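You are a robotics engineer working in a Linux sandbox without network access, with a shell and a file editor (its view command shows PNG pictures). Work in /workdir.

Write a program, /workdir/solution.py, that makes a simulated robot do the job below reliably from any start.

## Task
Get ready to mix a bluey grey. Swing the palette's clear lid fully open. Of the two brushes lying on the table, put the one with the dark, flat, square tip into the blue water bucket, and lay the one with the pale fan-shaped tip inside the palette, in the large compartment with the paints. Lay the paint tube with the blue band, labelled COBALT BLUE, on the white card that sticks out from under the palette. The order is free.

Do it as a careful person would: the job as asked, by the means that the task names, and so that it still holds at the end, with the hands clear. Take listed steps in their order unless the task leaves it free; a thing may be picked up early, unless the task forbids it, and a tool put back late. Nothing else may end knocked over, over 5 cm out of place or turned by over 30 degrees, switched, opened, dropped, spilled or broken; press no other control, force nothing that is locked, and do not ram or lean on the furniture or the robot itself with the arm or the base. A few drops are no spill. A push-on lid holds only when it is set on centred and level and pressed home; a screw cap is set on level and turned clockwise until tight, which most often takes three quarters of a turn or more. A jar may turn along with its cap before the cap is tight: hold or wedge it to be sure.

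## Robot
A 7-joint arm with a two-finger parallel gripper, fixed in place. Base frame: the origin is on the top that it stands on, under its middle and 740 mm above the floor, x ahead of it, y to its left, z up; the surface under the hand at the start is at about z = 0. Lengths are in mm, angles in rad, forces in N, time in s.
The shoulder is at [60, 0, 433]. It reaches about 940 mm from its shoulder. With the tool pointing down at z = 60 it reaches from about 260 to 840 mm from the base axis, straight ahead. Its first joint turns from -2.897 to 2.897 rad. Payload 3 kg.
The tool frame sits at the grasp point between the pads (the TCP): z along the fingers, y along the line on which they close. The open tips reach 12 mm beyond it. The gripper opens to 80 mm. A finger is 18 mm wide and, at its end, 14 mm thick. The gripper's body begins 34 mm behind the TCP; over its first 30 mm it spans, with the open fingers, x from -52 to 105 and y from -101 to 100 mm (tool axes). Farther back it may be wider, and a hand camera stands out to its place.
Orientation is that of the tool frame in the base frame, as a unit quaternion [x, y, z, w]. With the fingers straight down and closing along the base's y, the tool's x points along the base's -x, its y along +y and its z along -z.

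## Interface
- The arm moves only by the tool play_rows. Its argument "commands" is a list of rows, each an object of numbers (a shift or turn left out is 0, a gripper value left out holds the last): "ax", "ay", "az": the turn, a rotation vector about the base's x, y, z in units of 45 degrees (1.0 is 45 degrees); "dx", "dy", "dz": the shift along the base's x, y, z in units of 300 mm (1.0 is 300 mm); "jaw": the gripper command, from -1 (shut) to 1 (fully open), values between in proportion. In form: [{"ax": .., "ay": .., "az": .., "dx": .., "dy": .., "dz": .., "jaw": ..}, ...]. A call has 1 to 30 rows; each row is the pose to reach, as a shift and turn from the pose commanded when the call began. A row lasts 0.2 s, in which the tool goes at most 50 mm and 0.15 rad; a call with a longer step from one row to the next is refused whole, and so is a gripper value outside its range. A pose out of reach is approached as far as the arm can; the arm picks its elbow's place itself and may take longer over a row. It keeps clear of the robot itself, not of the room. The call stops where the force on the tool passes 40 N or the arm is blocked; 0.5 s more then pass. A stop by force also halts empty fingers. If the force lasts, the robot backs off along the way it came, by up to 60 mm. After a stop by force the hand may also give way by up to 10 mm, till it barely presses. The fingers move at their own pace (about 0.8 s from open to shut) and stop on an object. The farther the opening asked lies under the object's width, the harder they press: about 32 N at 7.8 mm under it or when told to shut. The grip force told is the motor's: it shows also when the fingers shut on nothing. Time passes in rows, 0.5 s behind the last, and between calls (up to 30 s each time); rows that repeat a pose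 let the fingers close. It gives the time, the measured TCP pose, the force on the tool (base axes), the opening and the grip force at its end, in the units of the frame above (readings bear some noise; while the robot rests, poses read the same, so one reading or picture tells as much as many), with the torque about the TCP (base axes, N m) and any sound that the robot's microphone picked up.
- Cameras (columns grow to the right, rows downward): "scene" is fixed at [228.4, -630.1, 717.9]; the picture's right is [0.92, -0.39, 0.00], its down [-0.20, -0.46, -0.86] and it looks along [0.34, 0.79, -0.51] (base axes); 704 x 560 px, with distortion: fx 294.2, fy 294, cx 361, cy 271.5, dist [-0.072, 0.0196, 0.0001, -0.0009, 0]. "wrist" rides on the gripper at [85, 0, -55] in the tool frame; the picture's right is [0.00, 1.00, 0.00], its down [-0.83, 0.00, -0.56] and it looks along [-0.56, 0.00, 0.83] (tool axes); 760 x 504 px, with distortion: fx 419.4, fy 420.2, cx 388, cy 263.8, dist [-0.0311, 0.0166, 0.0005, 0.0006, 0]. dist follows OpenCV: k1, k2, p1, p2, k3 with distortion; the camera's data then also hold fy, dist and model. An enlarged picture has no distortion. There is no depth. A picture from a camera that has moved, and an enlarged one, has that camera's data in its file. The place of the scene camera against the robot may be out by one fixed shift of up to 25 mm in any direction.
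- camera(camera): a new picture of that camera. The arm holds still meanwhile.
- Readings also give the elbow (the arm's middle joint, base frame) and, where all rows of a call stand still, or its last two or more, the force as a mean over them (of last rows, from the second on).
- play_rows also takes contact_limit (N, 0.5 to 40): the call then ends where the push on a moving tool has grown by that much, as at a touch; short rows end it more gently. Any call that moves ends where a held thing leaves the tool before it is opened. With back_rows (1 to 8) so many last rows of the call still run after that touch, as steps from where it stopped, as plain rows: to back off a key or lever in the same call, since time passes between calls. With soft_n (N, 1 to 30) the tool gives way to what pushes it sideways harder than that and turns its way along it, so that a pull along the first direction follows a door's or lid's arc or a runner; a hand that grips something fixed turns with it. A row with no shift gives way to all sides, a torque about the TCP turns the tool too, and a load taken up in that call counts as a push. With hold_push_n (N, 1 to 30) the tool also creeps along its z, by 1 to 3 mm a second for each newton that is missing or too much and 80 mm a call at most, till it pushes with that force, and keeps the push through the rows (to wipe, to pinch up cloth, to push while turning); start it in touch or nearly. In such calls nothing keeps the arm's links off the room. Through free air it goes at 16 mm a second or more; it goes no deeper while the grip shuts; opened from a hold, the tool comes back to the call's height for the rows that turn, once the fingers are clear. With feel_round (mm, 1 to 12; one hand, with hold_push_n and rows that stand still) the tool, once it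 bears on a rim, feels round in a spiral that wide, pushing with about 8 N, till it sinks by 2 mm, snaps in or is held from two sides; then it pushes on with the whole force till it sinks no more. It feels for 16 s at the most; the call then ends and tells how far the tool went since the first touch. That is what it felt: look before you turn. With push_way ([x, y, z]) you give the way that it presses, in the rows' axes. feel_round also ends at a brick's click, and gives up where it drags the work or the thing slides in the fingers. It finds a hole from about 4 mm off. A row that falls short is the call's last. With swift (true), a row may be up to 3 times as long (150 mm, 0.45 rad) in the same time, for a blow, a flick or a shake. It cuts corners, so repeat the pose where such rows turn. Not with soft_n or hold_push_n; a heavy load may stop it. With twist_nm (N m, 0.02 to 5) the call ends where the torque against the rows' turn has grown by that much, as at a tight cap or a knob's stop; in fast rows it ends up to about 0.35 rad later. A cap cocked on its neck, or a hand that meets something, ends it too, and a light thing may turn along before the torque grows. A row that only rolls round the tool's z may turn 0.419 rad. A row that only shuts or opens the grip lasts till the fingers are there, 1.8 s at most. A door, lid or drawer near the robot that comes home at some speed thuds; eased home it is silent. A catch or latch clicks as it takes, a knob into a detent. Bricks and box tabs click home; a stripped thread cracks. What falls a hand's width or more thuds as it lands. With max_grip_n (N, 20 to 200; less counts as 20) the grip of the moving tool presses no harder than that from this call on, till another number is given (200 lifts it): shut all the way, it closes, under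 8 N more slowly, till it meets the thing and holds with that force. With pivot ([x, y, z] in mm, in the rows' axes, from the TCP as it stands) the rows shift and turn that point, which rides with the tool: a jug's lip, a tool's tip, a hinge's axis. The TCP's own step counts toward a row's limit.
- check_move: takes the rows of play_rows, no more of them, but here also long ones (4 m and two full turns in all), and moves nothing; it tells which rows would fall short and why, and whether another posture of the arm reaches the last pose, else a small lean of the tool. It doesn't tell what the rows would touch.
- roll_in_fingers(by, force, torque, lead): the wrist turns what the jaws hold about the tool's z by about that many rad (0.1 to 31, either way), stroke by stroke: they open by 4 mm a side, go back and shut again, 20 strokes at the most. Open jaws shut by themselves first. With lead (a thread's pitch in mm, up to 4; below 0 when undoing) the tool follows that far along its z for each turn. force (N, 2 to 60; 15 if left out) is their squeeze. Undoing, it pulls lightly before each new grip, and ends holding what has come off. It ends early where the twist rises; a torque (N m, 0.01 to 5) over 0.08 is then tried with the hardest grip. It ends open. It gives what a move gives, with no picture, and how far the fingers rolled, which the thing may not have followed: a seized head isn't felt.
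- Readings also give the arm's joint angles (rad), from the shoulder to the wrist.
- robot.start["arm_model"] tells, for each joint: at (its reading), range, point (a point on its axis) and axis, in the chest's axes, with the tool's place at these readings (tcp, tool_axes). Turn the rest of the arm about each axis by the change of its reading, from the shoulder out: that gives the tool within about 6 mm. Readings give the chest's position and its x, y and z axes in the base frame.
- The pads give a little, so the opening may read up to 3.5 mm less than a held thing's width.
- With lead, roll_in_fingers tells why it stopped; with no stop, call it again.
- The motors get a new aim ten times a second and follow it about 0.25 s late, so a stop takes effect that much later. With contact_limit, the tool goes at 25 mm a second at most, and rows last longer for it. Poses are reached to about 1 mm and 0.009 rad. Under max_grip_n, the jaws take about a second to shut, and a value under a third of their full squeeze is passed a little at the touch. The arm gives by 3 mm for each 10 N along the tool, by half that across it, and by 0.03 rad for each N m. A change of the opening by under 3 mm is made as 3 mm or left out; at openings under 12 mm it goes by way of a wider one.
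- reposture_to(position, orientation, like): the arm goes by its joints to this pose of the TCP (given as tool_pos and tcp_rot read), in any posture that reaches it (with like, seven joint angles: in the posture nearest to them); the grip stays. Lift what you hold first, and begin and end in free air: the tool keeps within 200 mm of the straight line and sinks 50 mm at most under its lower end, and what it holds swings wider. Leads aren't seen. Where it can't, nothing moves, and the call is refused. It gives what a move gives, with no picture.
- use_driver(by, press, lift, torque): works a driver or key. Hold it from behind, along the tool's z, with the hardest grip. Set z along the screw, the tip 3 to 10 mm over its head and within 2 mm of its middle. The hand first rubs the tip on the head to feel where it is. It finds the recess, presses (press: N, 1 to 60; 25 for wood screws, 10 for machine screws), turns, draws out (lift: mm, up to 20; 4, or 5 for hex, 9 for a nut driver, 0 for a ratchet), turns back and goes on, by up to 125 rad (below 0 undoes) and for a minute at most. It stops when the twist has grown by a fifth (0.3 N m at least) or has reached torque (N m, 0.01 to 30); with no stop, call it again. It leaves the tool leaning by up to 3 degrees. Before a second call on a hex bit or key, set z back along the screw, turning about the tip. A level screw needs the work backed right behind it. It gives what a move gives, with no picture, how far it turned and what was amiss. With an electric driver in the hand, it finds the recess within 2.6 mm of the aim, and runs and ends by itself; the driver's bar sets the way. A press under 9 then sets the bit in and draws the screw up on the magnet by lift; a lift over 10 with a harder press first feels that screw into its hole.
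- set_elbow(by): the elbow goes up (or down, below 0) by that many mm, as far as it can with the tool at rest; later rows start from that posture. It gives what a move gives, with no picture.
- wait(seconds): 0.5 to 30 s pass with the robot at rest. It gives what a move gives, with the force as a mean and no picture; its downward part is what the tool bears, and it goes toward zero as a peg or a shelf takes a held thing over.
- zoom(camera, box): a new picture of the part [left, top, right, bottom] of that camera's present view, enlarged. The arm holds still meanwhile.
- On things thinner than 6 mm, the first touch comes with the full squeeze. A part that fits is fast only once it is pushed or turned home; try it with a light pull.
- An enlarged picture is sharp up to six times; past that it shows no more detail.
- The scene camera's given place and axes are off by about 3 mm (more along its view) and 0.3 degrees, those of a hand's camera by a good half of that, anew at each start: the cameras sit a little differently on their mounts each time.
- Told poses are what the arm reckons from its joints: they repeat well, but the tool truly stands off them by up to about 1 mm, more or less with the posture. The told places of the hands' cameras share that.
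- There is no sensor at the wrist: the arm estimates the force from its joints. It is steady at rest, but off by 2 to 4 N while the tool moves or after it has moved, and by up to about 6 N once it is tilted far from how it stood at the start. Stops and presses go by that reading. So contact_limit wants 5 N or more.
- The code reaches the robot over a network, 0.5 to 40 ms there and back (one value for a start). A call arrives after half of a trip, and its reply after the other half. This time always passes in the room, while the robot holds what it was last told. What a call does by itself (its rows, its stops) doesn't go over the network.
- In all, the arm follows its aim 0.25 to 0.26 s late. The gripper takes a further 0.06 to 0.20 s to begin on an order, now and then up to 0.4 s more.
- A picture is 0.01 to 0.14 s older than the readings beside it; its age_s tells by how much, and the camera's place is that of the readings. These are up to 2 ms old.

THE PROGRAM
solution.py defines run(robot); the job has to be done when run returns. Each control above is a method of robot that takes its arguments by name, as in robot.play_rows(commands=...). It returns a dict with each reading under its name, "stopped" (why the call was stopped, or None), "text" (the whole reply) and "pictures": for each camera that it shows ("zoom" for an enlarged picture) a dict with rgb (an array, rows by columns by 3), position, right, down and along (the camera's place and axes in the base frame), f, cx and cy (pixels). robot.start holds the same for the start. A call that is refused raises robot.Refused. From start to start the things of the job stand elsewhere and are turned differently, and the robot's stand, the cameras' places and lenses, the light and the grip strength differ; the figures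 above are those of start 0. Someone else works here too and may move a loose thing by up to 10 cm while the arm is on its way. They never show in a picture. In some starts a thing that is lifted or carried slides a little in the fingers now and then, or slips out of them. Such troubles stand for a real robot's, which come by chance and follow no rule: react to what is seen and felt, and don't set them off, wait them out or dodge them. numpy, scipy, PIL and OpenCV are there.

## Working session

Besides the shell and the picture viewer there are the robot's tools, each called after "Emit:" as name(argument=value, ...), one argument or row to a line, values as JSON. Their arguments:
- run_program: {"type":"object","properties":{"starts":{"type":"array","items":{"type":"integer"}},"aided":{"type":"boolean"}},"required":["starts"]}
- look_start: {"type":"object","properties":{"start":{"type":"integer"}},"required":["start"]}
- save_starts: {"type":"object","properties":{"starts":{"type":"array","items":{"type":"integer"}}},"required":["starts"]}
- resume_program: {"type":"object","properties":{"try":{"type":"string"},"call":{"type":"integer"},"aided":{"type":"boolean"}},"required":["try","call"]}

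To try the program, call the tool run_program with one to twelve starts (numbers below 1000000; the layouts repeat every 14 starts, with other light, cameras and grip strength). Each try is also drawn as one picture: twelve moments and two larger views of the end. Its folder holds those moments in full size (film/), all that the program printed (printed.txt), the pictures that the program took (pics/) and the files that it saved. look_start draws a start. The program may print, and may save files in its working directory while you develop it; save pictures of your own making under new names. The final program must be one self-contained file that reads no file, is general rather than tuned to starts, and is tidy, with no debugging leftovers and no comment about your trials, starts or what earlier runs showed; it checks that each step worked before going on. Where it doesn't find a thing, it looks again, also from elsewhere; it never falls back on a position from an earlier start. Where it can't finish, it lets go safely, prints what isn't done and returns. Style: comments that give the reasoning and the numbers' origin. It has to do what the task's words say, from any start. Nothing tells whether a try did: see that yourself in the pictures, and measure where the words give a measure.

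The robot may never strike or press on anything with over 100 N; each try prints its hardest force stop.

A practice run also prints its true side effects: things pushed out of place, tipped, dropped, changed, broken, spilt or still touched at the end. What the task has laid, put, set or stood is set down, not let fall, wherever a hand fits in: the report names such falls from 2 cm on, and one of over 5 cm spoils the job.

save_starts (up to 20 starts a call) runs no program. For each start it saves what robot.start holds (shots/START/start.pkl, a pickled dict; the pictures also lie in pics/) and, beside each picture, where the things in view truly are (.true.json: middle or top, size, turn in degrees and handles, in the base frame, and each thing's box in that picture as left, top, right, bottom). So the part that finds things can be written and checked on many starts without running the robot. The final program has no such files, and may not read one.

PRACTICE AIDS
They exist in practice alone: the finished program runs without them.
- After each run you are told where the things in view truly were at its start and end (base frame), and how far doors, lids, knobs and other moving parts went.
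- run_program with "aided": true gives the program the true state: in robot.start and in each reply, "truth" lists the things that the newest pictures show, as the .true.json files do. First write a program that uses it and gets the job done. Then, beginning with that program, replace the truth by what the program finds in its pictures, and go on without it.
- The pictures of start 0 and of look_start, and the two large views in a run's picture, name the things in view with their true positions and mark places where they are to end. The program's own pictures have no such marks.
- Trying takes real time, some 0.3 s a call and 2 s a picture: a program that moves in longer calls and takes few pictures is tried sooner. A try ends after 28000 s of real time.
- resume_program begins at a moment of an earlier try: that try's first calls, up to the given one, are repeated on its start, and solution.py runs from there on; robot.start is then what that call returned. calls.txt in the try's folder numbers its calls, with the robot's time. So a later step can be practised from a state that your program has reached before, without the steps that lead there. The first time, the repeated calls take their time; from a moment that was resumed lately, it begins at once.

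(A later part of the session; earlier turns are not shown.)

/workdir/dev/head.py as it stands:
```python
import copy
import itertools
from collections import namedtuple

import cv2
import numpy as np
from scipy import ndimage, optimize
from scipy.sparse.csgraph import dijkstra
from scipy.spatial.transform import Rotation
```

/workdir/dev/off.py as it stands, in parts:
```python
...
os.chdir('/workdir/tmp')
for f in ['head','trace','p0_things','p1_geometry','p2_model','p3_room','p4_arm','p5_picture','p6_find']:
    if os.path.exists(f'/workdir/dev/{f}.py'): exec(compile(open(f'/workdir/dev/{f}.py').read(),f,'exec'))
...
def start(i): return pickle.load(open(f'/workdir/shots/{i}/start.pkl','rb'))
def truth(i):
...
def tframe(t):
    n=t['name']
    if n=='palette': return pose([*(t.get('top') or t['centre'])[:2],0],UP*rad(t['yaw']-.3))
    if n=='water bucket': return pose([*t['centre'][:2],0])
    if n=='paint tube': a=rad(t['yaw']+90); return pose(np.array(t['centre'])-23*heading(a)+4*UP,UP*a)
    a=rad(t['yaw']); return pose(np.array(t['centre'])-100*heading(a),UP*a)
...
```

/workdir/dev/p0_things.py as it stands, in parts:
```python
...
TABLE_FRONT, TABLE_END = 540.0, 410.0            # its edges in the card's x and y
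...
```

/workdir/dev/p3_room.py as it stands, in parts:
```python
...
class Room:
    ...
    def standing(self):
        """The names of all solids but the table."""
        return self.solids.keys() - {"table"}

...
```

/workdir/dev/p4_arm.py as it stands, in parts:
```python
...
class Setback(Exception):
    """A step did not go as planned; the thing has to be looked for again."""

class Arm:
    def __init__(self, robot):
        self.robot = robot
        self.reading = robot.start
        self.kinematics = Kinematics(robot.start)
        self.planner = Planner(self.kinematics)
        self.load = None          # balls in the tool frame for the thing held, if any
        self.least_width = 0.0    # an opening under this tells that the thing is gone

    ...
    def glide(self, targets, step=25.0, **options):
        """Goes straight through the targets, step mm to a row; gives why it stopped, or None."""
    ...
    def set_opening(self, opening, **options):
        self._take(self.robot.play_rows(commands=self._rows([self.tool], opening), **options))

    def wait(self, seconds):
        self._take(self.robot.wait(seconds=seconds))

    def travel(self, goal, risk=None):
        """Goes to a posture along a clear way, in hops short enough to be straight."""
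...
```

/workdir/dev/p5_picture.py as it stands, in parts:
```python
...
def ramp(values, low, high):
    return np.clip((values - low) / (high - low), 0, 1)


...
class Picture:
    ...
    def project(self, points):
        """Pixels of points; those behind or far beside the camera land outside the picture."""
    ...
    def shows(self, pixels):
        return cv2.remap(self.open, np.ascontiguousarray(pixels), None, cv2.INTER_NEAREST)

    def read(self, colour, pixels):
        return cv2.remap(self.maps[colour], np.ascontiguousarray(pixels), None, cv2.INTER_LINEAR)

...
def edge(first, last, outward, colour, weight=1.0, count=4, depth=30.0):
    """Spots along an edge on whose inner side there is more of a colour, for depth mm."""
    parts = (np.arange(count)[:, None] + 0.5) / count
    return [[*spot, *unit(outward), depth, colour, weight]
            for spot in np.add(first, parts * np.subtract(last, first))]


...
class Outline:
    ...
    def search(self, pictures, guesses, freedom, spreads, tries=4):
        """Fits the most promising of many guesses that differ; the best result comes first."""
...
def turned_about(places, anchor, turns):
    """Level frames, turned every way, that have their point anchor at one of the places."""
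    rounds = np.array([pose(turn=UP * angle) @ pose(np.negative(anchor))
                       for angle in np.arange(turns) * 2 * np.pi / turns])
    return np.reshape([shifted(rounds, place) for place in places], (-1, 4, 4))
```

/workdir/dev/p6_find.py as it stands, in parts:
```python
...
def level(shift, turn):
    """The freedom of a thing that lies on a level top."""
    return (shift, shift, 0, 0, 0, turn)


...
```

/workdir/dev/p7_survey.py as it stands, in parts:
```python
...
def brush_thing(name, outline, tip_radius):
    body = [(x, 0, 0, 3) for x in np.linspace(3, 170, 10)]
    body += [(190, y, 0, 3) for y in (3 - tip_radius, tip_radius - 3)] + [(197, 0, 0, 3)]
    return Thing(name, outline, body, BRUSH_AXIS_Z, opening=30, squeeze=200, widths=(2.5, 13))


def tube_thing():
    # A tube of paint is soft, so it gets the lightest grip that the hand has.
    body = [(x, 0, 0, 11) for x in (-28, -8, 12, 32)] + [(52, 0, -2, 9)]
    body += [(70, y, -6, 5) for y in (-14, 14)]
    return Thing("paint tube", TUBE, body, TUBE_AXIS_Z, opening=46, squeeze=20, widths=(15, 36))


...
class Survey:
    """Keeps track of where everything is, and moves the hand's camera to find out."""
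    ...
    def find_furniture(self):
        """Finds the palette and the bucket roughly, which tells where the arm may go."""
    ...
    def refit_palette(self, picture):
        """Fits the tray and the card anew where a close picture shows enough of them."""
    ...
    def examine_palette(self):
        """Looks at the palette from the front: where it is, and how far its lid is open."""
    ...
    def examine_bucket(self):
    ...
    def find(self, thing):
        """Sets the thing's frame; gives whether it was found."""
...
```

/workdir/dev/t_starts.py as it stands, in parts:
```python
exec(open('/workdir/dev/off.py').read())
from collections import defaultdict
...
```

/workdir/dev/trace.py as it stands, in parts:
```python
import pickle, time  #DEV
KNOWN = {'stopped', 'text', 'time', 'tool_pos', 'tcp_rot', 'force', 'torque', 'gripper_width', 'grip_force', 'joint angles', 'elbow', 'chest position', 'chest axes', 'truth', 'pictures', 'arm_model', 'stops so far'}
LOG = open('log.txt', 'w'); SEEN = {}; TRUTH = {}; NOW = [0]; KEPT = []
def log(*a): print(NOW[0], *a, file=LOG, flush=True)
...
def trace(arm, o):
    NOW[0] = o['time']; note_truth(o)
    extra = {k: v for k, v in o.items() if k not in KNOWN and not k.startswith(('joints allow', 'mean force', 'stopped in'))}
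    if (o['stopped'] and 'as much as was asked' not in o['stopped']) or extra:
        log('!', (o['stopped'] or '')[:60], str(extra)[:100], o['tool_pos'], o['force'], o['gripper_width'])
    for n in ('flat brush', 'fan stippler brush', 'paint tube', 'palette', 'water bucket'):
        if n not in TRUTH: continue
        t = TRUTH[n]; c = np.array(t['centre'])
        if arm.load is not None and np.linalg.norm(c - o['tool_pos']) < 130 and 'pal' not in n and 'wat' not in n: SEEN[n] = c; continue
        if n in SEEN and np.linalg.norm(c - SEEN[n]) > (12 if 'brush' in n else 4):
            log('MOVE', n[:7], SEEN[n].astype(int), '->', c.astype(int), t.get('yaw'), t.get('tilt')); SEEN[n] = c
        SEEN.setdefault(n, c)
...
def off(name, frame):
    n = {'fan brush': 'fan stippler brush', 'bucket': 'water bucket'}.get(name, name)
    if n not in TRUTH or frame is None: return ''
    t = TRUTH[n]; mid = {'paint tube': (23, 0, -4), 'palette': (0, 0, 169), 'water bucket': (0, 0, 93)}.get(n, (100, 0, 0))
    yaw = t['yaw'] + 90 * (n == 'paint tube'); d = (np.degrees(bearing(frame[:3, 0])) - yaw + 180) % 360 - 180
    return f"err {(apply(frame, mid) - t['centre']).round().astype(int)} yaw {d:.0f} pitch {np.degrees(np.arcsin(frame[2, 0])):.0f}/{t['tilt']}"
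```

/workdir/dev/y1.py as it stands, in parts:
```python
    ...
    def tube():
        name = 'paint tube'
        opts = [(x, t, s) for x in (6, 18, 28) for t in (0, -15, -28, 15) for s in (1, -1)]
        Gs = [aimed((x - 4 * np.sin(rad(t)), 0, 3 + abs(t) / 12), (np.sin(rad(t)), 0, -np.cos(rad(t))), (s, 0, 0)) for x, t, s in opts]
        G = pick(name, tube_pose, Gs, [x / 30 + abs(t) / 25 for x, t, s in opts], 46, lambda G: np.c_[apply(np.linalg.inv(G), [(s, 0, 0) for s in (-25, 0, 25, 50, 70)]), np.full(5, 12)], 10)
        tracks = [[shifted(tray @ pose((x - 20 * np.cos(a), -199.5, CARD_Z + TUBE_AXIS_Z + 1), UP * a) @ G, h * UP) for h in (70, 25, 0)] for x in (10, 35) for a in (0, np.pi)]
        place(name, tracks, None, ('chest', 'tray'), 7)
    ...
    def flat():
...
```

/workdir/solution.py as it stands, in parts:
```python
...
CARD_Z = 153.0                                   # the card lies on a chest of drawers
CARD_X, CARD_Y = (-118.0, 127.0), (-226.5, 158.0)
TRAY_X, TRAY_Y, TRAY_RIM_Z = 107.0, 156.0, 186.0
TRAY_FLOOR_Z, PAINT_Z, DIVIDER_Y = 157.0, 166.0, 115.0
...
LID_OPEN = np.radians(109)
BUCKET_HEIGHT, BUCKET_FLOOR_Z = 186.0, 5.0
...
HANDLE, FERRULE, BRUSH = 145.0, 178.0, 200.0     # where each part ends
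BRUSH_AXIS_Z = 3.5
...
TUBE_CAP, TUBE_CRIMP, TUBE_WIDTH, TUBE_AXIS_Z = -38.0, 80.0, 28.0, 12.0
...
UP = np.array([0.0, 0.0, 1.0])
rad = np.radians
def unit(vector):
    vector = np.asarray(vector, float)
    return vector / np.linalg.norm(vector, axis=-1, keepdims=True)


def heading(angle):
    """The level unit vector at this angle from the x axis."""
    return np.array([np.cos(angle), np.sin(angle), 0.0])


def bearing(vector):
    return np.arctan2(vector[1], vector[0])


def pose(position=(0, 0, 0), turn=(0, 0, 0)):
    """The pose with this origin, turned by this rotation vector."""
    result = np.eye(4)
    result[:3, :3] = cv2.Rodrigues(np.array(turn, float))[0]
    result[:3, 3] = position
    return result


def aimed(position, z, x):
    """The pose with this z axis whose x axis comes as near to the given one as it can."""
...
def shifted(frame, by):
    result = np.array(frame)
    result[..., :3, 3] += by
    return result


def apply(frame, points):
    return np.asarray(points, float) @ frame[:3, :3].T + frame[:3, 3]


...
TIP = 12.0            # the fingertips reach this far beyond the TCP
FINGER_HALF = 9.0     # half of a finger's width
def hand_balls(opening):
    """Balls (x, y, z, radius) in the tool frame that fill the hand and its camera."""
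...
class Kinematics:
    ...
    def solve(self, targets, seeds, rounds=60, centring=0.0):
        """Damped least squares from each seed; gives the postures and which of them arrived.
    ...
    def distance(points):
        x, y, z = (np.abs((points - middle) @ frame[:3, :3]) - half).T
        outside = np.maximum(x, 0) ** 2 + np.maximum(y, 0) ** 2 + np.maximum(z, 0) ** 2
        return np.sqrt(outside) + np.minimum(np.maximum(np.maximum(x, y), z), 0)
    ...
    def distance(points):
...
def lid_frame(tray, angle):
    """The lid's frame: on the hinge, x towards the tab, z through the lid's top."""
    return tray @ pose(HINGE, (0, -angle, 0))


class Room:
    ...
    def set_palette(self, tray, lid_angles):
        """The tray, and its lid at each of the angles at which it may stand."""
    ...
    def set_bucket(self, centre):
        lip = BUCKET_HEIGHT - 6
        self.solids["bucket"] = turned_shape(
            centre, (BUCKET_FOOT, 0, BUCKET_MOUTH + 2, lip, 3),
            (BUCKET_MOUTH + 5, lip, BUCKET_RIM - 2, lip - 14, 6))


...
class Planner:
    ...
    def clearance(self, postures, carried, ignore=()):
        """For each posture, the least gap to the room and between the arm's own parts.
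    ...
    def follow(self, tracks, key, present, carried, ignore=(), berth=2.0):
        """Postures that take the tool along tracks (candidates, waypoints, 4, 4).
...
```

```bash
cd /workdir; cat > dev/p8_handling.py <<'E'

# --------------------------------------------------------------------------------------
# Picking things up and setting them down.
# --------------------------------------------------------------------------------------

Grasp = namedtuple("Grasp", "tool cost")               # the tool's pose in the thing's frame
Plan = namedtuple("Plan", "cost index track posture")  # posture: for the track's first pose

TOUCH = 7.0       # N; the force reading wanders by up to 4.5 N while the arm moves
HOVER = 4.0       # mm; a track ends this far short of a top, and the rest is done by feel


def leaning(tilt, side):
    """The tool pointing down and tilted towards x, with its camera towards side * x."""
    return aimed((0, 0, 0), (np.sin(tilt), 0, -np.cos(tilt)), (side, 0, 0))


def brush_grasp(at, degrees, side, cost):
    """Pads across the handle, with their lowest edge at this x and 1 mm over the table."""
    tool = leaning(rad(degrees), side)
    lowest = apply(tool, (-side * np.sign(degrees) * FINGER_HALF, 0, TIP))
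    return Grasp(shifted(tool, (at, 0, 1 - BRUSH_AXIS_Z) - lowest), cost)


# The fan brush is to stay level, so it is best taken where it balances, 112 mm from its end,
# and with the camera over its bristles, which show how it lies in the fingers.
FAN_GRASPS = [brush_grasp(at, tilt, side, abs(at - 112) / 50 + abs(tilt) / 25 + 0.5 * (side < 0))
              for at in (112, 90, 132, 60, 160, 25) for tilt in (0, 20, -20, 35, -35, 48, -48)
              for side in (1, -1)]
# The flat brush is to hang into a bucket that is narrower than the hand, so it is best taken by
# its end and with the tool leaning along it. The other grasps serve to lay it somewhere handier.
FLAT_GRASPS = [brush_grasp(at, tilt, side, (at - 20) / 25 + cost) for at in (20, 40, 65)
               for tilt, side, cost in ((28, -1, 0), (35, 1, 0.3), (20, -1, 0.4), (20, 1, 0.7),
                                        (46, 1, 0.7), (0, -1, 1.2), (0, 1, 1.2))]
# The tube is taken just behind its band, where it is still round and near its balance.
TUBE_GRASPS = [Grasp(shifted(leaning(rad(tilt), side), (at, 0, 3 + abs(tilt) / 12)),
                     abs(at - 6) / 25 + abs(tilt) / 25)
               for at in (6, 16, 26, -6) for tilt in (0, 15, -15, 28, -28, 42, -42)
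               for side in (1, -1)]


class Handling:
    def __init__(self, arm, survey, things):
        self.arm, self.survey, self.things = arm, survey, things
        self.planner, self.room = arm.planner, arm.planner.room
        self.held, self.hold = None, None      # the thing in the hand, and its pose in the tool

    def plans(self, tracks, costs, carried, key=-1, **options):
        """The best plan for each track that can be followed, the cheapest first."""
        index, postures, cost = self.planner.follow(tracks, key, self.arm.posture, carried, **options)
        cost = cost + np.array(costs)[index]
        cost += 0.15 * np.linalg.norm(postures[:, 0] - self.arm.posture, axis=1)
        best = {}
        for n in np.argsort(cost):
            best.setdefault(index[n], Plan(cost[n], index[n], tracks[index[n]], postures[n, 0]))
        return list(best.values())

    def openness(self, points):
        """How far points on the table are from whatever the hand's body could meet over them."""
        x, y, _ = np.moveaxis(apply(np.linalg.inv(self.survey.card), points), -1, 0)
        walls = self.room.distance(points * (1, 1, 0) + 90 * UP, self.room.standing())
        return np.minimum(walls, 2 * np.minimum(TABLE_FRONT - x, TABLE_END - y))

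    def risk(self, tools):
        """A thing is best carried low and over the open table, where a fall does no harm."""
        points = tools[:, :3, 3]
        return 3 * ramp(-self.openness(points), -130, 0) + points[:, 2] / 200

    # ---- Picking up ----

    def pick_plans(self, thing, frame, grasps):
        """Plans to take a thing that lies at frame. It is lifted straight up or, if something
        overhangs it, is first drawn out along its own length; the hand comes the same way."""
        tracks, costs, owners = [], [], []
        for out in (0, 70, -70, 140, -140):
            draw = out * unit(frame[:3, 0] * (1, 1, 0))
            steps = [draw + 110 * UP, draw + 55 * UP, draw + 10 * UP, draw / 2 + 7 * UP, HOVER * UP]
            balls = thing.balls(frame)
            swept = balls[:, :3] + np.linspace(steps[:-1], steps[1:], 4)[..., None, :]
            if np.min(self.room.distance(swept) - balls[:, 3]) < -3:
                continue
            for number, grasp in enumerate(grasps):
                tracks.append([shifted(frame @ grasp.tool, step) for step in steps])
                costs.append(grasp.cost + abs(out) / 70 + self.in_the_way(thing, frame @ grasp.tool))
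                owners.append(number)
            if out == 0:
                break
        return [plan._replace(index=owners[plan.index])
                for plan in self.plans(tracks, costs, hand_balls(thing.opening))]

    def in_the_way(self, thing, tool):
        """A cost for small things that lie where the open fingers would come down."""
        spots = apply(tool, [(x, side * (thing.opening / 2 + y), TIP)
                             for x in (-9, 0, 9) for y in (2, 9, 16) for side in (1, -1)])
        picture = self.survey.last_close
        pixels = picture.project(spots[None])
        seen = picture.shows(pixels) > 0
        # White things are more than twice as light as the table.
        pale = picture.read(LIGHT, pixels) > np.median(picture.maps[LIGHT][::8, ::8]) + 1.2
        other = picture.read(CRIMSON, pixels) + picture.read(BLUE, pixels) > 0.6
        return 3.0 * np.any(seen & (pale | other))

    def touch_down(self, tool, depth):
        """Lowers the tool to depth mm under this pose, or till it touches something.
        Gives how far over the pose it has ended."""
        self.arm.glide([shifted(tool, -depth * UP)], step=3, contact_limit=TOUCH)
        return self.arm.tool[2, 3] - tool[2, 3]

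    def pick(self, thing, grasp, plan):
        arm, tool = self.arm, thing.frame @ grasp.tool
        arm.set_opening(thing.opening)
        arm.travel(plan.posture)
        arm.glide(plan.track[:2])
        if arm.glide(plan.track[2:], step=5, contact_limit=TOUCH + 3):
            raise Setback("the fingers met something on the way down")
        # A brush is so thin that the fingertips must be within a millimetre of the table, which
        # is closer than the arm knows its own height. So they feel for it, then rise off it.
        thin = thing.outline is not TUBE
        over = self.touch_down(tool, 3.5 * thin)
        if over > 3:
            raise Setback("the fingers came down on something")
        if thin:
            arm.glide([shifted(tool, (over + 1) * UP)], step=3)
        self.confirm(thing, arm.picture("wrist"))
        arm.set_opening(0, max_grip_n=thing.squeeze)
        if arm.reading["grip_force"] < 8:
            arm.set_opening(0)
        log('shut', thing.name, round(over, 1), arm.width, arm.reading['grip_force'])  #DEV
        if not thing.widths[0] < arm.width < thing.widths[1]:
            raise Setback("the fingers did not get hold of it")
        self.held, arm.least_width = thing, thing.widths[0]
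        self.set_hold(np.linalg.inv(grasp.tool))
        arm.glide(plan.track[:1:-1], step=6)
        arm.glide(plan.track[1::-1], step=20)
        self.check_hold()

    def confirm(self, thing, picture):
        """Makes sure that the thing has not been moved while the hand came down."""
        frame, match, in_view = thing.outline.fit([picture], thing.frame, (3, 2, 0, 0, 0, 0.015),
                                                  (4, 3, 2, 1.5))
        log('confirm', round(match, 2), round(in_view, 2), (thing.middle(frame) - thing.middle(thing.frame)).round(), off(thing.name, thing.frame))  #DEV
        if match < 0.25 * in_view:
            raise Setback("it is no longer between the fingers")

    def set_hold(self, hold):
        self.hold, self.arm.load = hold, self.held.balls(hold)

    def check_hold(self):
        """Looks how a held brush lies between the pads. Gives whether it has shifted."""
        thing, arm = self.held, self.arm
        picture = arm.picture("wrist")
        if thing.outline is TUBE:       # short and blunt: the top that it is set on levels it
            return False
        pads, spreads = pose((0, 0, TIP - 3)), (4, 3, 2, 1.5, 1, 1)
        _, same, _ = thing.outline.fit([picture], arm.tool @ self.hold, (2, 1, 1, 0, 0.01, 0.01),
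                                       spreads)
        guesses = [arm.tool @ pads @ pose(turn=(0, swing, 0)) @ np.linalg.inv(pads) @ self.hold
                   @ pose((slide, 0, 0))
                   for swing in rad(np.arange(-80, 81, 4)) for slide in range(-24, 25, 8)]
        for frame, match, _ in thing.outline.search([picture], guesses, (4, 1, 2, 0, 0.03, 0.01),
                                                    spreads, tries=2)[:1]:
            hold = np.linalg.inv(arm.tool) @ frame
            shift = np.abs(thing.balls(hold) - thing.balls(self.hold)).max()
            log('hold', round(same, 2), round(match, 2), round(shift), 'kept', off(thing.name, arm.tool @ self.hold), 'seen', off(thing.name, frame))  #DEV
            if match > same + 0.08 and shift > 10:
                # The pads keep it in their own plane, whatever the picture's errors say.
                self.set_hold(aimed(hold[:3, 3] * (1, 0, 1), hold[:3, 2] * (1, 0, 1),
                                    hold[:3, 0] * (1, 0, 1)))
                return True
        return False

    # ---- Setting down ----

    def lay_plans(self, thing, hold, frames, costs):
        """Plans to lower a thing, held like this, onto one of the frames."""
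        tracks = [[shifted(frame @ np.linalg.inv(hold), height * UP) for height in (100, 45, HOVER)]
                  for frame in frames]
        carried = np.vstack([hand_balls(thing.widths[1] - 3), thing.balls(hold)])
        return self.plans(tracks, costs, carried, berth=0.5)

    def put(self, planning, goal_moved=lambda: False):
        """Carries the held thing to the place that planning(hold) finds, and lets go there."""
        arm, thing = self.arm, self.held
        for last_try in (False, False, False, True):
            plans = planning(self.hold)
            if not plans:
                raise Setback("there is no way to set it down there")
            arm.travel(plans[0].posture, self.risk)
            if last_try or not (self.check_hold() | goal_moved()):
                break
        track = plans[0].track
        stopped = arm.glide(track[:-1], step=12, contact_limit=TOUCH + 5)
        rest = shifted(track[-1], -HOVER * UP)
        # An end that hangs low touches first; a firmer push then levels the thing in the pads.
        for limit in () if stopped else (TOUCH, TOUCH + 5):
            if arm.tool[2, 3] - rest[2, 3] > 5:
                arm.glide([rest], step=5, contact_limit=limit)
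        log('lowered', round(arm.tool[2, 3] - rest[2, 3], 1), off(thing.name, arm.tool @ self.hold))  #DEV
        if arm.tool[2, 3] - rest[2, 3] > 15:
            arm.glide(track[:1])
            raise Setback("something is in the way where it should go")
        self.let_go()
        arm.glide(track[-2::-1], step=15)

    def let_go(self):
        """Opens only a little, as there may be walls beside the fingers."""
        arm, thing = self.arm, self.held
        thing.frame = arm.tool @ self.hold
        self.held = arm.load = None
        arm.set_opening(arm.width + (7 if thing.outline is TUBE else 14))
        arm.wait(0.7)

    def free_frames(self, thing):
        """Ways for a thing to lie on the open table, away from walls and from the other things."""
        frames = turned_about(apply(self.survey.card, [(x, y, thing.axis_z) for x in (280, 390)
                                                       for y in (-300, -150, 0, 150)]),
                              thing.body[:, :3].mean(axis=0) * (1, 0, 0), 12)
        points = np.array([thing.balls(frame)[:, :3] for frame in frames])
        room = self.openness(points).min(axis=1)
        for other in self.things:
            if other is not thing and other.frame is not None:
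                apart = points[:, :, None] - other.balls(other.frame)[:, :3]
                room = np.minimum(room, np.linalg.norm(apart, axis=3).min(axis=(1, 2)))
        return frames[room > 60]

    def put_aside(self):
        """Lays the held thing on the open table, as near as can be."""
        frames = self.free_frames(self.held)
        costs = np.linalg.norm(frames[:, :3, 3] - self.arm.tool[:3, 3], axis=1) / 200
        self.put(lambda hold: self.lay_plans(self.held, hold, frames, costs))

    def shift_to_handy_place(self, thing, grasps, wanted):
        """Takes the thing as best it can, and lays it where a wanted grasp becomes possible."""
        frames = self.free_frames(thing)
        tracks = [[shifted(frame @ grasp.tool, height * UP) for height in (110, HOVER)]
                  for frame in frames for grasp in wanted]
        costs = np.full(len(frames), np.inf)
        for plan in self.plans(tracks, [grasp.cost for grasp in wanted] * len(frames),
                               hand_balls(thing.opening), berth=2.5)[::-1]:
            costs[plan.index // len(wanted)] = plan.cost
        costs += np.linalg.norm(frames[:, :3, 3] - thing.frame[:3, 3], axis=1) / 300
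        frames, costs = frames[costs < np.inf], costs[costs < np.inf]
        for plan in self.pick_plans(thing, thing.frame, grasps)[:6]:
            grasp = grasps[plan.index]
            if self.lay_plans(thing, np.linalg.inv(grasp.tool), frames, costs):
                self.pick(thing, grasp, plan)
                self.put(lambda hold: self.lay_plans(thing, hold, frames, costs))
                return True
        return False

    # ---- Getting at a thing that lies close to a wall ----

    def drag_clear(self, thing):
        """The hand is 200 mm wide along its jaws, but thin across them. So the shut fingers can
        go behind a thing that lies along a wall, or at least on top of it, and draw it out."""
        arm, balls = self.arm, thing.balls(thing.frame)
        tracks, costs = [], []
        for part, turn in itertools.product((0.5, 0.3, 0.7, 0.1), (90, -90, 60, -60, 120, -120)):
            *point, radius = balls[int(part * (len(balls) - 2))]
            way = heading(bearing(thing.frame[:3, 0]) + rad(turn))
            gain = np.diff(np.minimum(self.openness(point + np.outer((0, 70), way)), 150))[0]
            swept = balls[:, :3] + np.linspace(0, 70, 5)[1:, None, None] * way + 5 * UP
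            if gain < 15 or np.min(self.room.distance(swept, self.room.standing())) < 0:
                continue
            for degrees, side, on_top in itertools.product((0, 20, 35, 48), (1, -1), (False, True)):
                tilt = rad(degrees)
                tool = pose(turn=UP * bearing(-way)) @ leaning(tilt, side)
                # Where the fingertips' front edge goes: the leaning fingers overhang it.
                edge_at = (point - 2 * way + radius * UP if on_top else
                           point - (radius + 6 + 2 * radius * np.tan(tilt)) * way
                           + (2.5 - thing.axis_z) * UP)
                tool[:3, 3] = edge_at - apply(tool, (-side * FINGER_HALF, 0, TIP))
                back = -tool[:3, 2]
                tracks.append([shifted(tool, step) for step in (
                    70 * back + 40 * UP, 35 * back, 3 * UP, 70 * way + 3 * UP, 70 * way + 80 * UP)])
                costs.append(3 * abs(part - 0.5) + abs(abs(turn) - 90) / 40 + degrees / 40
                             + 3 * on_top - gain / 30)
        plans = self.plans(tracks, costs, hand_balls(0), key=2)
        if not plans:
            raise Setback("the hand can't get at it")
        track = plans[0].track
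        arm.set_opening(0)
        arm.travel(plans[0].posture)
        arm.glide(track[:2])
        over = self.touch_down(shifted(track[2], -3 * UP), 1)
        log('drag', round(plans[0].cost, 2), track[2][:3, 3].round(), track[2][:3, 2].round(2), round(over, 1))  #DEV
        if over < 10:
            arm.glide([shifted(track[3], (min(over, 0.5) - 3) * UP)], step=6, contact_limit=TOUCH + 5)
            thing.frame = shifted(thing.frame, 0.8 * (arm.tool - track[2])[:3, 3] * (1, 1, 0))
            arm.glide(track[4:])

    def back_off(self):
        """After a setback: opens the empty fingers, and rises or backs out of any tight place."""
        arm = self.arm
        if arm.load is None:
            if self.held is not None:       # it has fallen, most likely straight down
                self.held.frame = arm.tool @ self.hold
                self.held.frame = aimed(self.held.frame[:3, 3] * (1, 1, 0) + self.held.axis_z * UP,
                                        UP, self.held.frame[:3, 0])
                self.held = None
            elif arm.width > 1:
                arm.set_opening(max(arm.width, min(arm.width + 10, 44)))
        if self.planner.clearance(arm.posture, arm.carried())[0] < 25:
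            ways = [UP, -arm.tool[:3, 2], *(unit(side + (0, 0, 0.2)) for side in SIDES[-8:])]
            tracks = [[shifted(arm.tool, length * way) for length in (20, 45, 70)] for way in ways]
            postures = np.tile(arm.posture, (3 * len(ways), 1))
            postures, arrived = arm.kinematics.solve(np.reshape(tracks, (-1, 4, 4)), postures)
            gaps = np.where(arrived, self.planner.clearance(postures, arm.carried()), -1000)
            merit = np.minimum(gaps, 30).reshape(-1, 3).sum(axis=1) + 10 * np.array(ways)[:, 2]
            arm.glide(tracks[np.argmax(merit)], step=10, contact_limit=15)

E
cat > dev/p9_job.py <<'E'

# --------------------------------------------------------------------------------------
# The job.
# --------------------------------------------------------------------------------------

TRIES = 8         # for each part of the job; a drag or a change of grasp takes up one too


class Job:
    def __init__(self, robot):
        self.arm = Arm(robot)
        self.survey = Survey(self.arm)
        self.tube = tube_thing()
        self.fan, self.flat = brush_thing("fan brush", FAN, 18), brush_thing("flat brush", FLAT, 9)
        self.handling = Handling(self.arm, self.survey, [self.tube, self.fan, self.flat])
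        self.room = self.arm.planner.room
        self.dipped = False         # whether the flat brush has been let go in the bucket
        self.shifted = set()        # the things that have been laid somewhere handier

    # Each of the following steps looks first. It gives True if it finds its part done;
    # otherwise it does what it can, and is called again to see what came of that.

    def prepare(self):
        if self.survey.card is None:
            self.survey.find_furniture()
        self.survey.examine_palette()
        return True

    # ---- The lid ----

    def lid_track(self, yaw, slide):
        """The shut fingers go under the tab, lift it, and push the lid's inner face over."""
        tray = self.survey.tray
        # They point 15 degrees down, so that the hand clears the card, with the camera up.
        tool = tray @ pose(turn=-UP * yaw) @ leaning(rad(-75), -1)
        tool[:3, 3] = 0
        corner = -14 * np.sign(np.round(tool[:3, 1] @ tray[:3, 0], 3))     # the leading one
        hook = apply(tool, (FINGER_HALF, corner, TIP))
        # The lid's angle, and the fingertips' upper edge from and over the hinge. They slip
        # from the tab to the inner face as it rises. Past 85 degrees it goes on by itself.
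        stations = [(0, 275, 17), (0, 224, 17), (3, 224, 22), (12, 224, 24), (24, 218, 27),
                    (36, 208, 29.5), (48, 203, 29.5), (60, 200, 29.5), (70, 200, 29.5),
                    (80, 200, 29.5), (88, 200, 29.5)]
        track = [shifted(tool, apply(lid_frame(tray, rad(angle)), (
            out, -10 * np.sign(yaw) + slide * ramp(angle, 24, 74), over)) - hook)
            for angle, out, over in stations]
        return track + [shifted(track[-1], 70 * tray[:3, 0])]

    def open_lid(self):
        arm, survey = self.arm, self.survey
        if survey.lid_angle > 0:
            survey.examine_palette()
            return True
        ways = [(yaw, slide) for yaw in (0, 15, -15, 30, -30, 40) for slide in (0, -60, 60)]
        plans = self.handling.plans([self.lid_track(rad(yaw), slide) for yaw, slide in ways],
                                    [abs(yaw) / 40 + abs(slide) / 200 for yaw, slide in ways],
                                    hand_balls(0), key=1, ignore=("lid", "tray"))
        if not plans:
            raise Setback("the lid's tab is out of reach")
        track = plans[0].track
        log('lid', ways[plans[0].index], round(plans[0].cost, 2))  #DEV
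        arm.set_opening(0)
        arm.travel(plans[0].posture)
        arm.glide(track[:1])
        if arm.glide(track[1:2], step=5, contact_limit=TOUCH + 1):
            arm.glide(track[:1], step=10)
            raise Setback("the fingers did not get under the tab")
        arm.glide(track[2:3], step=2)          # slowly, lest a catch makes the lid jump
        arm.glide(track[3:9], step=14)
        arm.glide(track[9:11], step=5)         # slowly, so that it tips over without a swing
        arm.wait(1)
        arm.glide(track[11:])
        survey.lid_angle = LID_OPEN
        survey.set_palette()
        return False

    # ---- Bringing a thing to its place ----

    def bring(self, thing, grasps, planning, good_enough, goal_moved):
        """Takes a thing with the grasp that best suits both ends of its way, and sets it down.

        planning(hold) gives the plans for setting it down. Where none is good enough, the
        thing is first laid somewhere handier, or dragged out to where it can be taken.
        """
        handling, best = self.handling, None
        for pick in handling.pick_plans(thing, thing.frame, grasps)[:8]:
            if best is not None and pick.cost > best[0] - 1:
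                break
            for place in planning(np.linalg.inv(grasps[pick.index].tool))[:1]:
                if best is None or pick.cost + place.cost < best[0]:
                    best = pick.cost + place.cost, pick, place
        log('bring', thing.name, best and (best[1].index, round(best[1].cost, 2), round(best[2].cost, 2)))  #DEV
        if best is None or (best[0] > good_enough and thing.name not in self.shifted):
            self.shifted.add(thing.name)
            wanted = [grasp for grasp in sorted(grasps, key=lambda grasp: grasp.cost)[:4]
                      if planning(np.linalg.inv(grasp.tool))]
            if not wanted and best is None:
                raise Setback("its place is out of reach")
            any_grasps = TUBE_GRASPS if thing is self.tube else FAN_GRASPS
            if wanted and handling.shift_to_handy_place(thing, any_grasps, wanted):
                return False
            if best is None:
                handling.drag_clear(thing)
                return False
        handling.pick(thing, grasps[best[1].index], best[1])
        handling.put(planning, goal_moved)
        return True

    def palette_moved(self):
        before = self.survey.tray
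        self.survey.refit_palette(self.arm.picture("wrist"))
        if np.abs(self.survey.tray - before).max() > 6:
            return True
        self.survey.tray = before       # the same within the camera's errors
        self.survey.set_palette()
        return False

    def locate(self, thing):
        if not self.survey.find(thing):
            raise Lost("it was not found")

    # ---- The tube ----

    def tube_plans(self, hold):
        # The free strip of the card is 70 mm wide. The tube goes 43 mm from the tray, which
        # leaves the opened fingers 3 mm, and its crimp 8 mm to the card's edge.
        card, tray = self.survey.card, self.survey.tray
        frames, costs = [], []
        for y, cost in ((CARD_Y[0] + 27, 0), (CARD_Y[0] + 22, 1), (CARD_Y[1] - 27, 2)):
            for x, turn in itertools.product((10, 40, -20), (0, np.pi)):
                frames.append(card @ pose((x, y, CARD_Z + TUBE_AXIS_Z + 1), UP * turn)
                              @ pose((-20, 0, 0)))
                costs.append(cost + abs(x - 10) / 100)
        return self.handling.lay_plans(self.tube, hold, frames, costs)

    def lay_tube(self):
        self.locate(self.tube)
        x, y, z = apply(np.linalg.inv(self.survey.card), self.tube.middle(self.tube.frame))
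        beside = np.abs(apply(np.linalg.inv(self.survey.tray), self.tube.frame[:3, 3]))
        if (CARD_X[0] + 30 < x < CARD_X[1] - 30 and CARD_Y[0] + 10 < y < CARD_Y[1] - 10
                and abs(z - CARD_Z - TUBE_AXIS_Z) < 14
                and (beside[0] > TRAY_X + 8 or beside[1] > TRAY_Y + 8)):
            return True
        self.bring(self.tube, TUBE_GRASPS, self.tube_plans, 8, self.palette_moved)
        return False

    # ---- The fan brush ----

    def fan_plans(self, hold):
        # The large compartment is 260 mm long but only as wide as the brush is long.
        middle = (DIVIDER_Y - TRAY_Y) / 2
        ways = list(itertools.product((10, 40), (0, 25, -25), (90, -90)))
        frames = [self.survey.tray @ pose((x, middle, PAINT_Z + 3), UP * rad(turn + skew))
                  @ pose((-BRUSH / 2, 0, 0)) for x, skew, turn in ways
                  if x == 10 or skew == 0]
        costs = [x / 100 + abs(skew) / 50 for x, skew, _ in ways if x == 10 or skew == 0]
        return self.handling.lay_plans(self.fan, hold, frames, costs)

    def lay_fan(self):
        if self.survey.lid_angle < LID_OPEN:
            raise Lost("the lid is not open")
        self.locate(self.fan)
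        x, y, z = apply(np.linalg.inv(self.survey.tray) @ self.fan.frame,
                        [(0, 0, 0), (BRUSH, 0, 0)]).T
        if np.all((np.abs(x) < TRAY_X) & (y > -TRAY_Y) & (y < DIVIDER_Y)
                  & (z > CARD_Z - 8) & (z < TRAY_RIM_Z)):
            return True
        self.bring(self.fan, FAN_GRASPS, self.fan_plans, 8, self.palette_moved)
        return False

    # ---- The flat brush ----

    def flat_plans(self, hold):
        """The hand is wider than the bucket's mouth, so only part of it dips in. Of many random
        poses of the brush, those are kept in which it all fits, with the tip near the bottom."""
        random, count = np.random.default_rng(0), 12000
        gap = 8 + 100 * random.random(count) ** 2
        lean, turn, roll, around = (random.random((4, count)).T * (0.8, 7, 7, 7)).T
        brushes = np.tile(np.eye(4), (count, 1, 1))
        brushes[:, :3, :3] = Rotation.from_euler("ZYX", np.c_[turn, np.pi / 2 - lean, roll]).as_matrix()
        off_centre = 65 * np.sqrt(random.random(count))
        tips = np.c_[off_centre * np.cos(around), off_centre * np.sin(around), BUCKET_FLOOR_Z + gap]
        brushes[:, :3, 3] = self.survey.bucket[:3, 3] + tips - BRUSH * brushes[:, :3, 0]
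        tools = brushes @ np.linalg.inv(hold)
        # The brush may lie a few degrees off in the pads, so its tip needs more room.
        brush = self.flat.balls(hold)
        brush[:, 3] += self.flat.body[:, 0] / 25
        carried = np.vstack([hand_balls(20), brush])
        stretch = np.linalg.norm(tools[:, :3, 3] - 210 * tools[:, :3, 2]
                                 - self.arm.kinematics.shoulder, axis=1)
        costs = gap / 12 + np.maximum(0, stretch - 680) / 60
        chosen = np.nonzero(stretch < 800)[0]
        points = carried[:, :3] @ tools[chosen, :3, :3].transpose(0, 2, 1) + tools[chosen, None, :3, 3]
        gaps = self.room.distance(points, {"bucket", "chest", "easel"}) - carried[:, 3]
        chosen = chosen[gaps.min(axis=1) > 8]
        chosen = chosen[np.argsort(costs[chosen])]
        for batch in (chosen[:100], chosen[100::4][:150]):
            tracks = [[shifted(tools[n], part * (BUCKET_HEIGHT + 30 - tips[n, 2]) * UP)
                       for part in (1, 0.75, 0.5, 0.3, 0.12, 0)] for n in batch]
            plans = self.handling.plans(tracks, costs[batch], carried, ignore=("table",), berth=7)
            if plans:
                log('   dip gap', round(gap[batch[plans[0].index]]), 'lean', round(np.degrees(lean[batch[plans[0].index]])), round(plans[0].cost, 2))  #DEV
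                return plans
        return []

    def bucket_moved(self):
        before = self.survey.bucket
        picture = self.arm.picture("wrist")
        _, match, in_view = BUCKET.fit([picture], before, level(4, 0), (8, 6, 4))
        log('bucket again', round(match, 2), round(in_view, 2))  #DEV
        return False

    def dip_flat(self):
        if self.dipped:
            return True
        self.survey.examine_bucket()
        self.locate(self.flat)
        self.dipped = self.bring(self.flat, FLAT_GRASPS, self.flat_plans, 9, self.bucket_moved)
        return False

    # ---- All of it ----

    def attempt(self, step):
        """Repeats a step till it finds its part done. Gives None then, else what went wrong."""
        trouble = "it did not stay"
        for _ in range(TRIES):
            try:
                if step():
                    return None
            except Lost as error:
                log('LOST', step.__name__, error)  #DEV
                return str(error)
            except Setback as error:
                log('SETBACK', step.__name__, error)  #DEV
                trouble = str(error)
                self.recover()
        return trouble

    def recover(self):
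        """Gets the hand clear and empty."""
        for _ in range(3):
            try:
                self.handling.back_off()
                if self.handling.held is not None:
                    self.handling.put_aside()
                return
            except Setback:
                continue


def run(robot):
    job = Job(robot)
    trace(job.arm, robot.start)  #DEV
    trouble = job.attempt(job.prepare)
    if trouble:
        print("Nothing is done:", trouble)
        return
    for step, part in ((job.open_lid, "opening the lid"),
                       (job.lay_tube, "laying the tube on the card"),
                       (job.lay_fan, "laying the fan brush in the palette"),
                       (job.dip_flat, "putting the flat brush into the bucket")):
        trouble = job.attempt(step)
        if trouble:
            print(f"Not done: {part}, as {trouble}.")
E
python3 - <<'E'
s=open('/workdir/dev/p4_arm.py').read()
s=s.replace('''class Arm:''','''class Lost(Setback):
    """Trying again would not help."""


class Arm:''')
open('/workdir/dev/p4_arm.py','w').write(s)
s=open('/workdir/dev/off.py').read()
s=s.replace("'p6_find']","'p6_find','p7_survey','p8_handling','p9_job']")
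open('/workdir/dev/off.py','w').write(s)
E
cat > dev/mk.sh <<'E'
#!/bin/bash
# mk.sh [extra files]: development build
cd /workdir; cat dev/head.py dev/trace.py dev/p[0-9]_*.py "$@" > solution.py; python3 -c "import ast;ast.parse(open('solution.py').read())"
E
dev/mk.sh; python3 -m pyflakes solution.py 2>/dev/null | head
cat > tmp/a.py <<'E'
exec(open('/workdir/dev/off.py').read())
class R:
    def __init__(s,st): s.start=st
def job_for(i):
    st=start(i); T=truth(i); j=Job(R(st)); S=j.survey; S.card=S.tray=tframe(T['palette']); S.set_palette(); S.set_bucket(tframe(T['water bucket'])); S.last_close=S.first[0]
    for th,n in ((j.tube,'paint tube'),(j.fan,'fan stippler brush'),(j.flat,'flat brush')): th.frame=tframe(T[n]); th.frame[2,3]=th.axis_z
    return j
if __name__=='__main__':
  for i in range(14):
    j=job_for(i); H=j.handling; t0=time.time(); H.in_the_way=lambda *a:0
    ways = [(yaw, slide) for yaw in (0, 15, -15, 30, -30, 40) for slide in (0, -60, 60)]
    pl=H.plans([j.lid_track(rad(y),s) for y,s in ways],[abs(y)/40+abs(s)/200 for y,s in ways],hand_balls(0),key=1,ignore=('lid','tray'))
    s=f'{i} lid {ways[pl[0].index] if pl else None}'
    j.survey.lid_angle=LID_OPEN; j.survey.set_palette()
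    for th,G,P in ((j.tube,TUBE_GRASPS,j.tube_plans),(j.fan,FAN_GRASPS,j.fan_plans),(j.flat,FLAT_GRASPS,j.flat_plans)):
        picks=H.pick_plans(th,th.frame,G); s+=f' | {th.name[:4]} {len(picks)}'
        for p in picks[:2]:
            q=P(np.linalg.inv(G[p.index].tool)); s+=f' [{p.index}:{p.cost:.1f}+{q[0].cost if q else np.nan:.1f}]'
    print(s,f'{time.time()-t0:.1f}s')
E
cp tmp/a.py dev/t_plan.py; python3 tmp/a.py; cut -c1-60 tmp/log.txt | tr '\n' ';' | sed 's/0    dip//g'
```

```text
0 lid (0, 0) | pain 10 [33:3.8+1.5] [23:3.8+1.6] | fan  27 [0:2.9+1.0] [28:3.2+1.0] | flat 21 [0:1.7+2.1] [1:1.9+2.1] 1.9s
1 lid (0, 0) | pain 33 [0:2.4+1.5] [1:2.5+1.6] | fan  20 [28:3.0+0.9] [56:3.3+0.9] | flat 17 [3:2.2+4.2] [2:2.2+3.3] 1.7s
2 lid (0, 0) | pain 33 [0:2.5+1.5] [1:2.5+1.6] | fan  65 [0:1.9+1.0] [28:2.3+1.0] | flat 21 [0:1.5+2.8] [1:1.9+2.1] 1.8s
3 lid (0, 0) | pain 38 [1:2.3+1.5] [0:2.5+1.5] | fan  54 [2:2.5+1.0] [0:2.7+1.0] | flat 7 [6:3.1+6.8] [10:3.1+6.5] 1.6s
4 lid (0, 0) | pain 33 [0:2.5+1.5] [1:2.5+1.6] | fan  72 [0:2.4+0.9] [2:2.8+0.9] | flat 0 0.8s
5 lid (0, 0) | pain 39 [1:2.3+1.5] [0:2.5+1.5] | fan  57 [0:2.7+0.9] [2:2.8+0.9] | flat 15 [3:2.2+3.8] [2:2.8+2.9] 1.8s
6 lid (0, 0) | pain 33 [0:2.5+1.5] [1:2.5+1.6] | fan  46 [6:2.9+0.9] [2:3.1+0.8] | flat 1 [20:5.0+9.2] 1.0s
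7 lid (0, 0) | pain 10 [33:3.8+1.5] [23:3.8+1.6] | fan  44 [0:2.7+1.0] [2:3.0+0.9] | flat 21 [0:1.7+2.1] [1:1.8+2.1] 1.8s
8 lid (0, 0) | pain 33 [1:2.5+1.6] [0:2.5+1.5] | fan  47 [0:2.6+0.9] [4:2.9+1.1] | flat 21 [0:1.7+2.2] [2:2.0+2.6] 1.8s
9 lid (0, 0) | pain 39 [1:2.2+1.5] [15:2.6+1.5] | fan  50 [0:2.3+1.0] [4:2.4+1.0] | flat 18 [3:2.3+4.2] [1:2.4+2.7] 1.5s
10 lid (0, 0) | pain 38 [1:1.9+1.5] [0:2.3+1.5] | fan  59 [2:3.1+0.9] [29:3.2+0.9] | flat 21 [0:1.5+6.4] [2:1.9+6.9] 1.4s
11 lid (0, -60) | pain 39 [1:1.5+1.5] [0:1.6+1.5] | fan  72 [0:1.9+1.0] [1:2.2+1.1] | flat 0 0.8s
12 lid (0, 0) | pain 33 [0:2.5+1.5] [1:2.5+1.6] | fan  70 [0:1.8+0.9] [28:2.2+0.9] | flat 0 0.8s
13 lid (0, 0) | pain 0 | fan  33 [0:3.2+1.0] [10:3.4+1.1] | flat 10 [2:3.0+4.0] [3:3.0+4.0] 1.3s
 gap 9 lean 12 2.09; gap 8 lean 0 2.06; gap 21 lean 6 4.21; gap 17 lean 6 3.26; gap 8 lean 5 2.83; gap 8 lean 0 2.06; gap 50 lean 13 6.84; gap 51 lean 4 6.52; gap 11 lean 13 3.76; gap 10 lean 10 2.88; gap 86 lean 17 9.18; gap 9 lean 12 2.09; gap 8 lean 0 2.12; gap 9 lean 12 2.22; gap 9 lean 12 2.62; gap 24 lean 4 4.24; gap 9 lean 3 2.65; gap 47 lean 4 6.39; gap 47 lean 4 6.93; gap 13 lean 13 3.95; gap 20 lean 1 3.99;
```

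```bash
cd /workdir; ls; ls dev; wc -l dev/p*.py solution.py; cat dev/mk.sh
```

```text
dev
pics
runs
shots
solution.py
start0
tmp
base.py
head.py
layouts.py
mk.sh
mont.py
off.py
p0_things.py
p1_geometry.py
p2_model.py
p3_room.py
p4_arm.py
p5_picture.py
p6_find.py
p7_survey.py
p8_handling.py
p9_job.py
t_plan.py
t_starts.py
trace.py
vis.py
x1.py
x2.py
x3.py
x4.py
x5.py
y1.py
y2.py
    29 dev/p0_things.py
    62 dev/p1_geometry.py
   125 dev/p2_model.py
   236 dev/p3_room.py
   129 dev/p4_arm.py
   208 dev/p5_picture.py
   166 dev/p6_find.py
   254 dev/p7_survey.py
   311 dev/p8_handling.py
   264 dev/p9_job.py
  1828 solution.py
  3612 total
#!/bin/bash
# mk.sh [extra files]: development build
cd /workdir; cat dev/head.py dev/trace.py dev/p[0-9]_*.py "$@" > solution.py; python3 -c "import ast;ast.parse(open('solution.py').read())"
```

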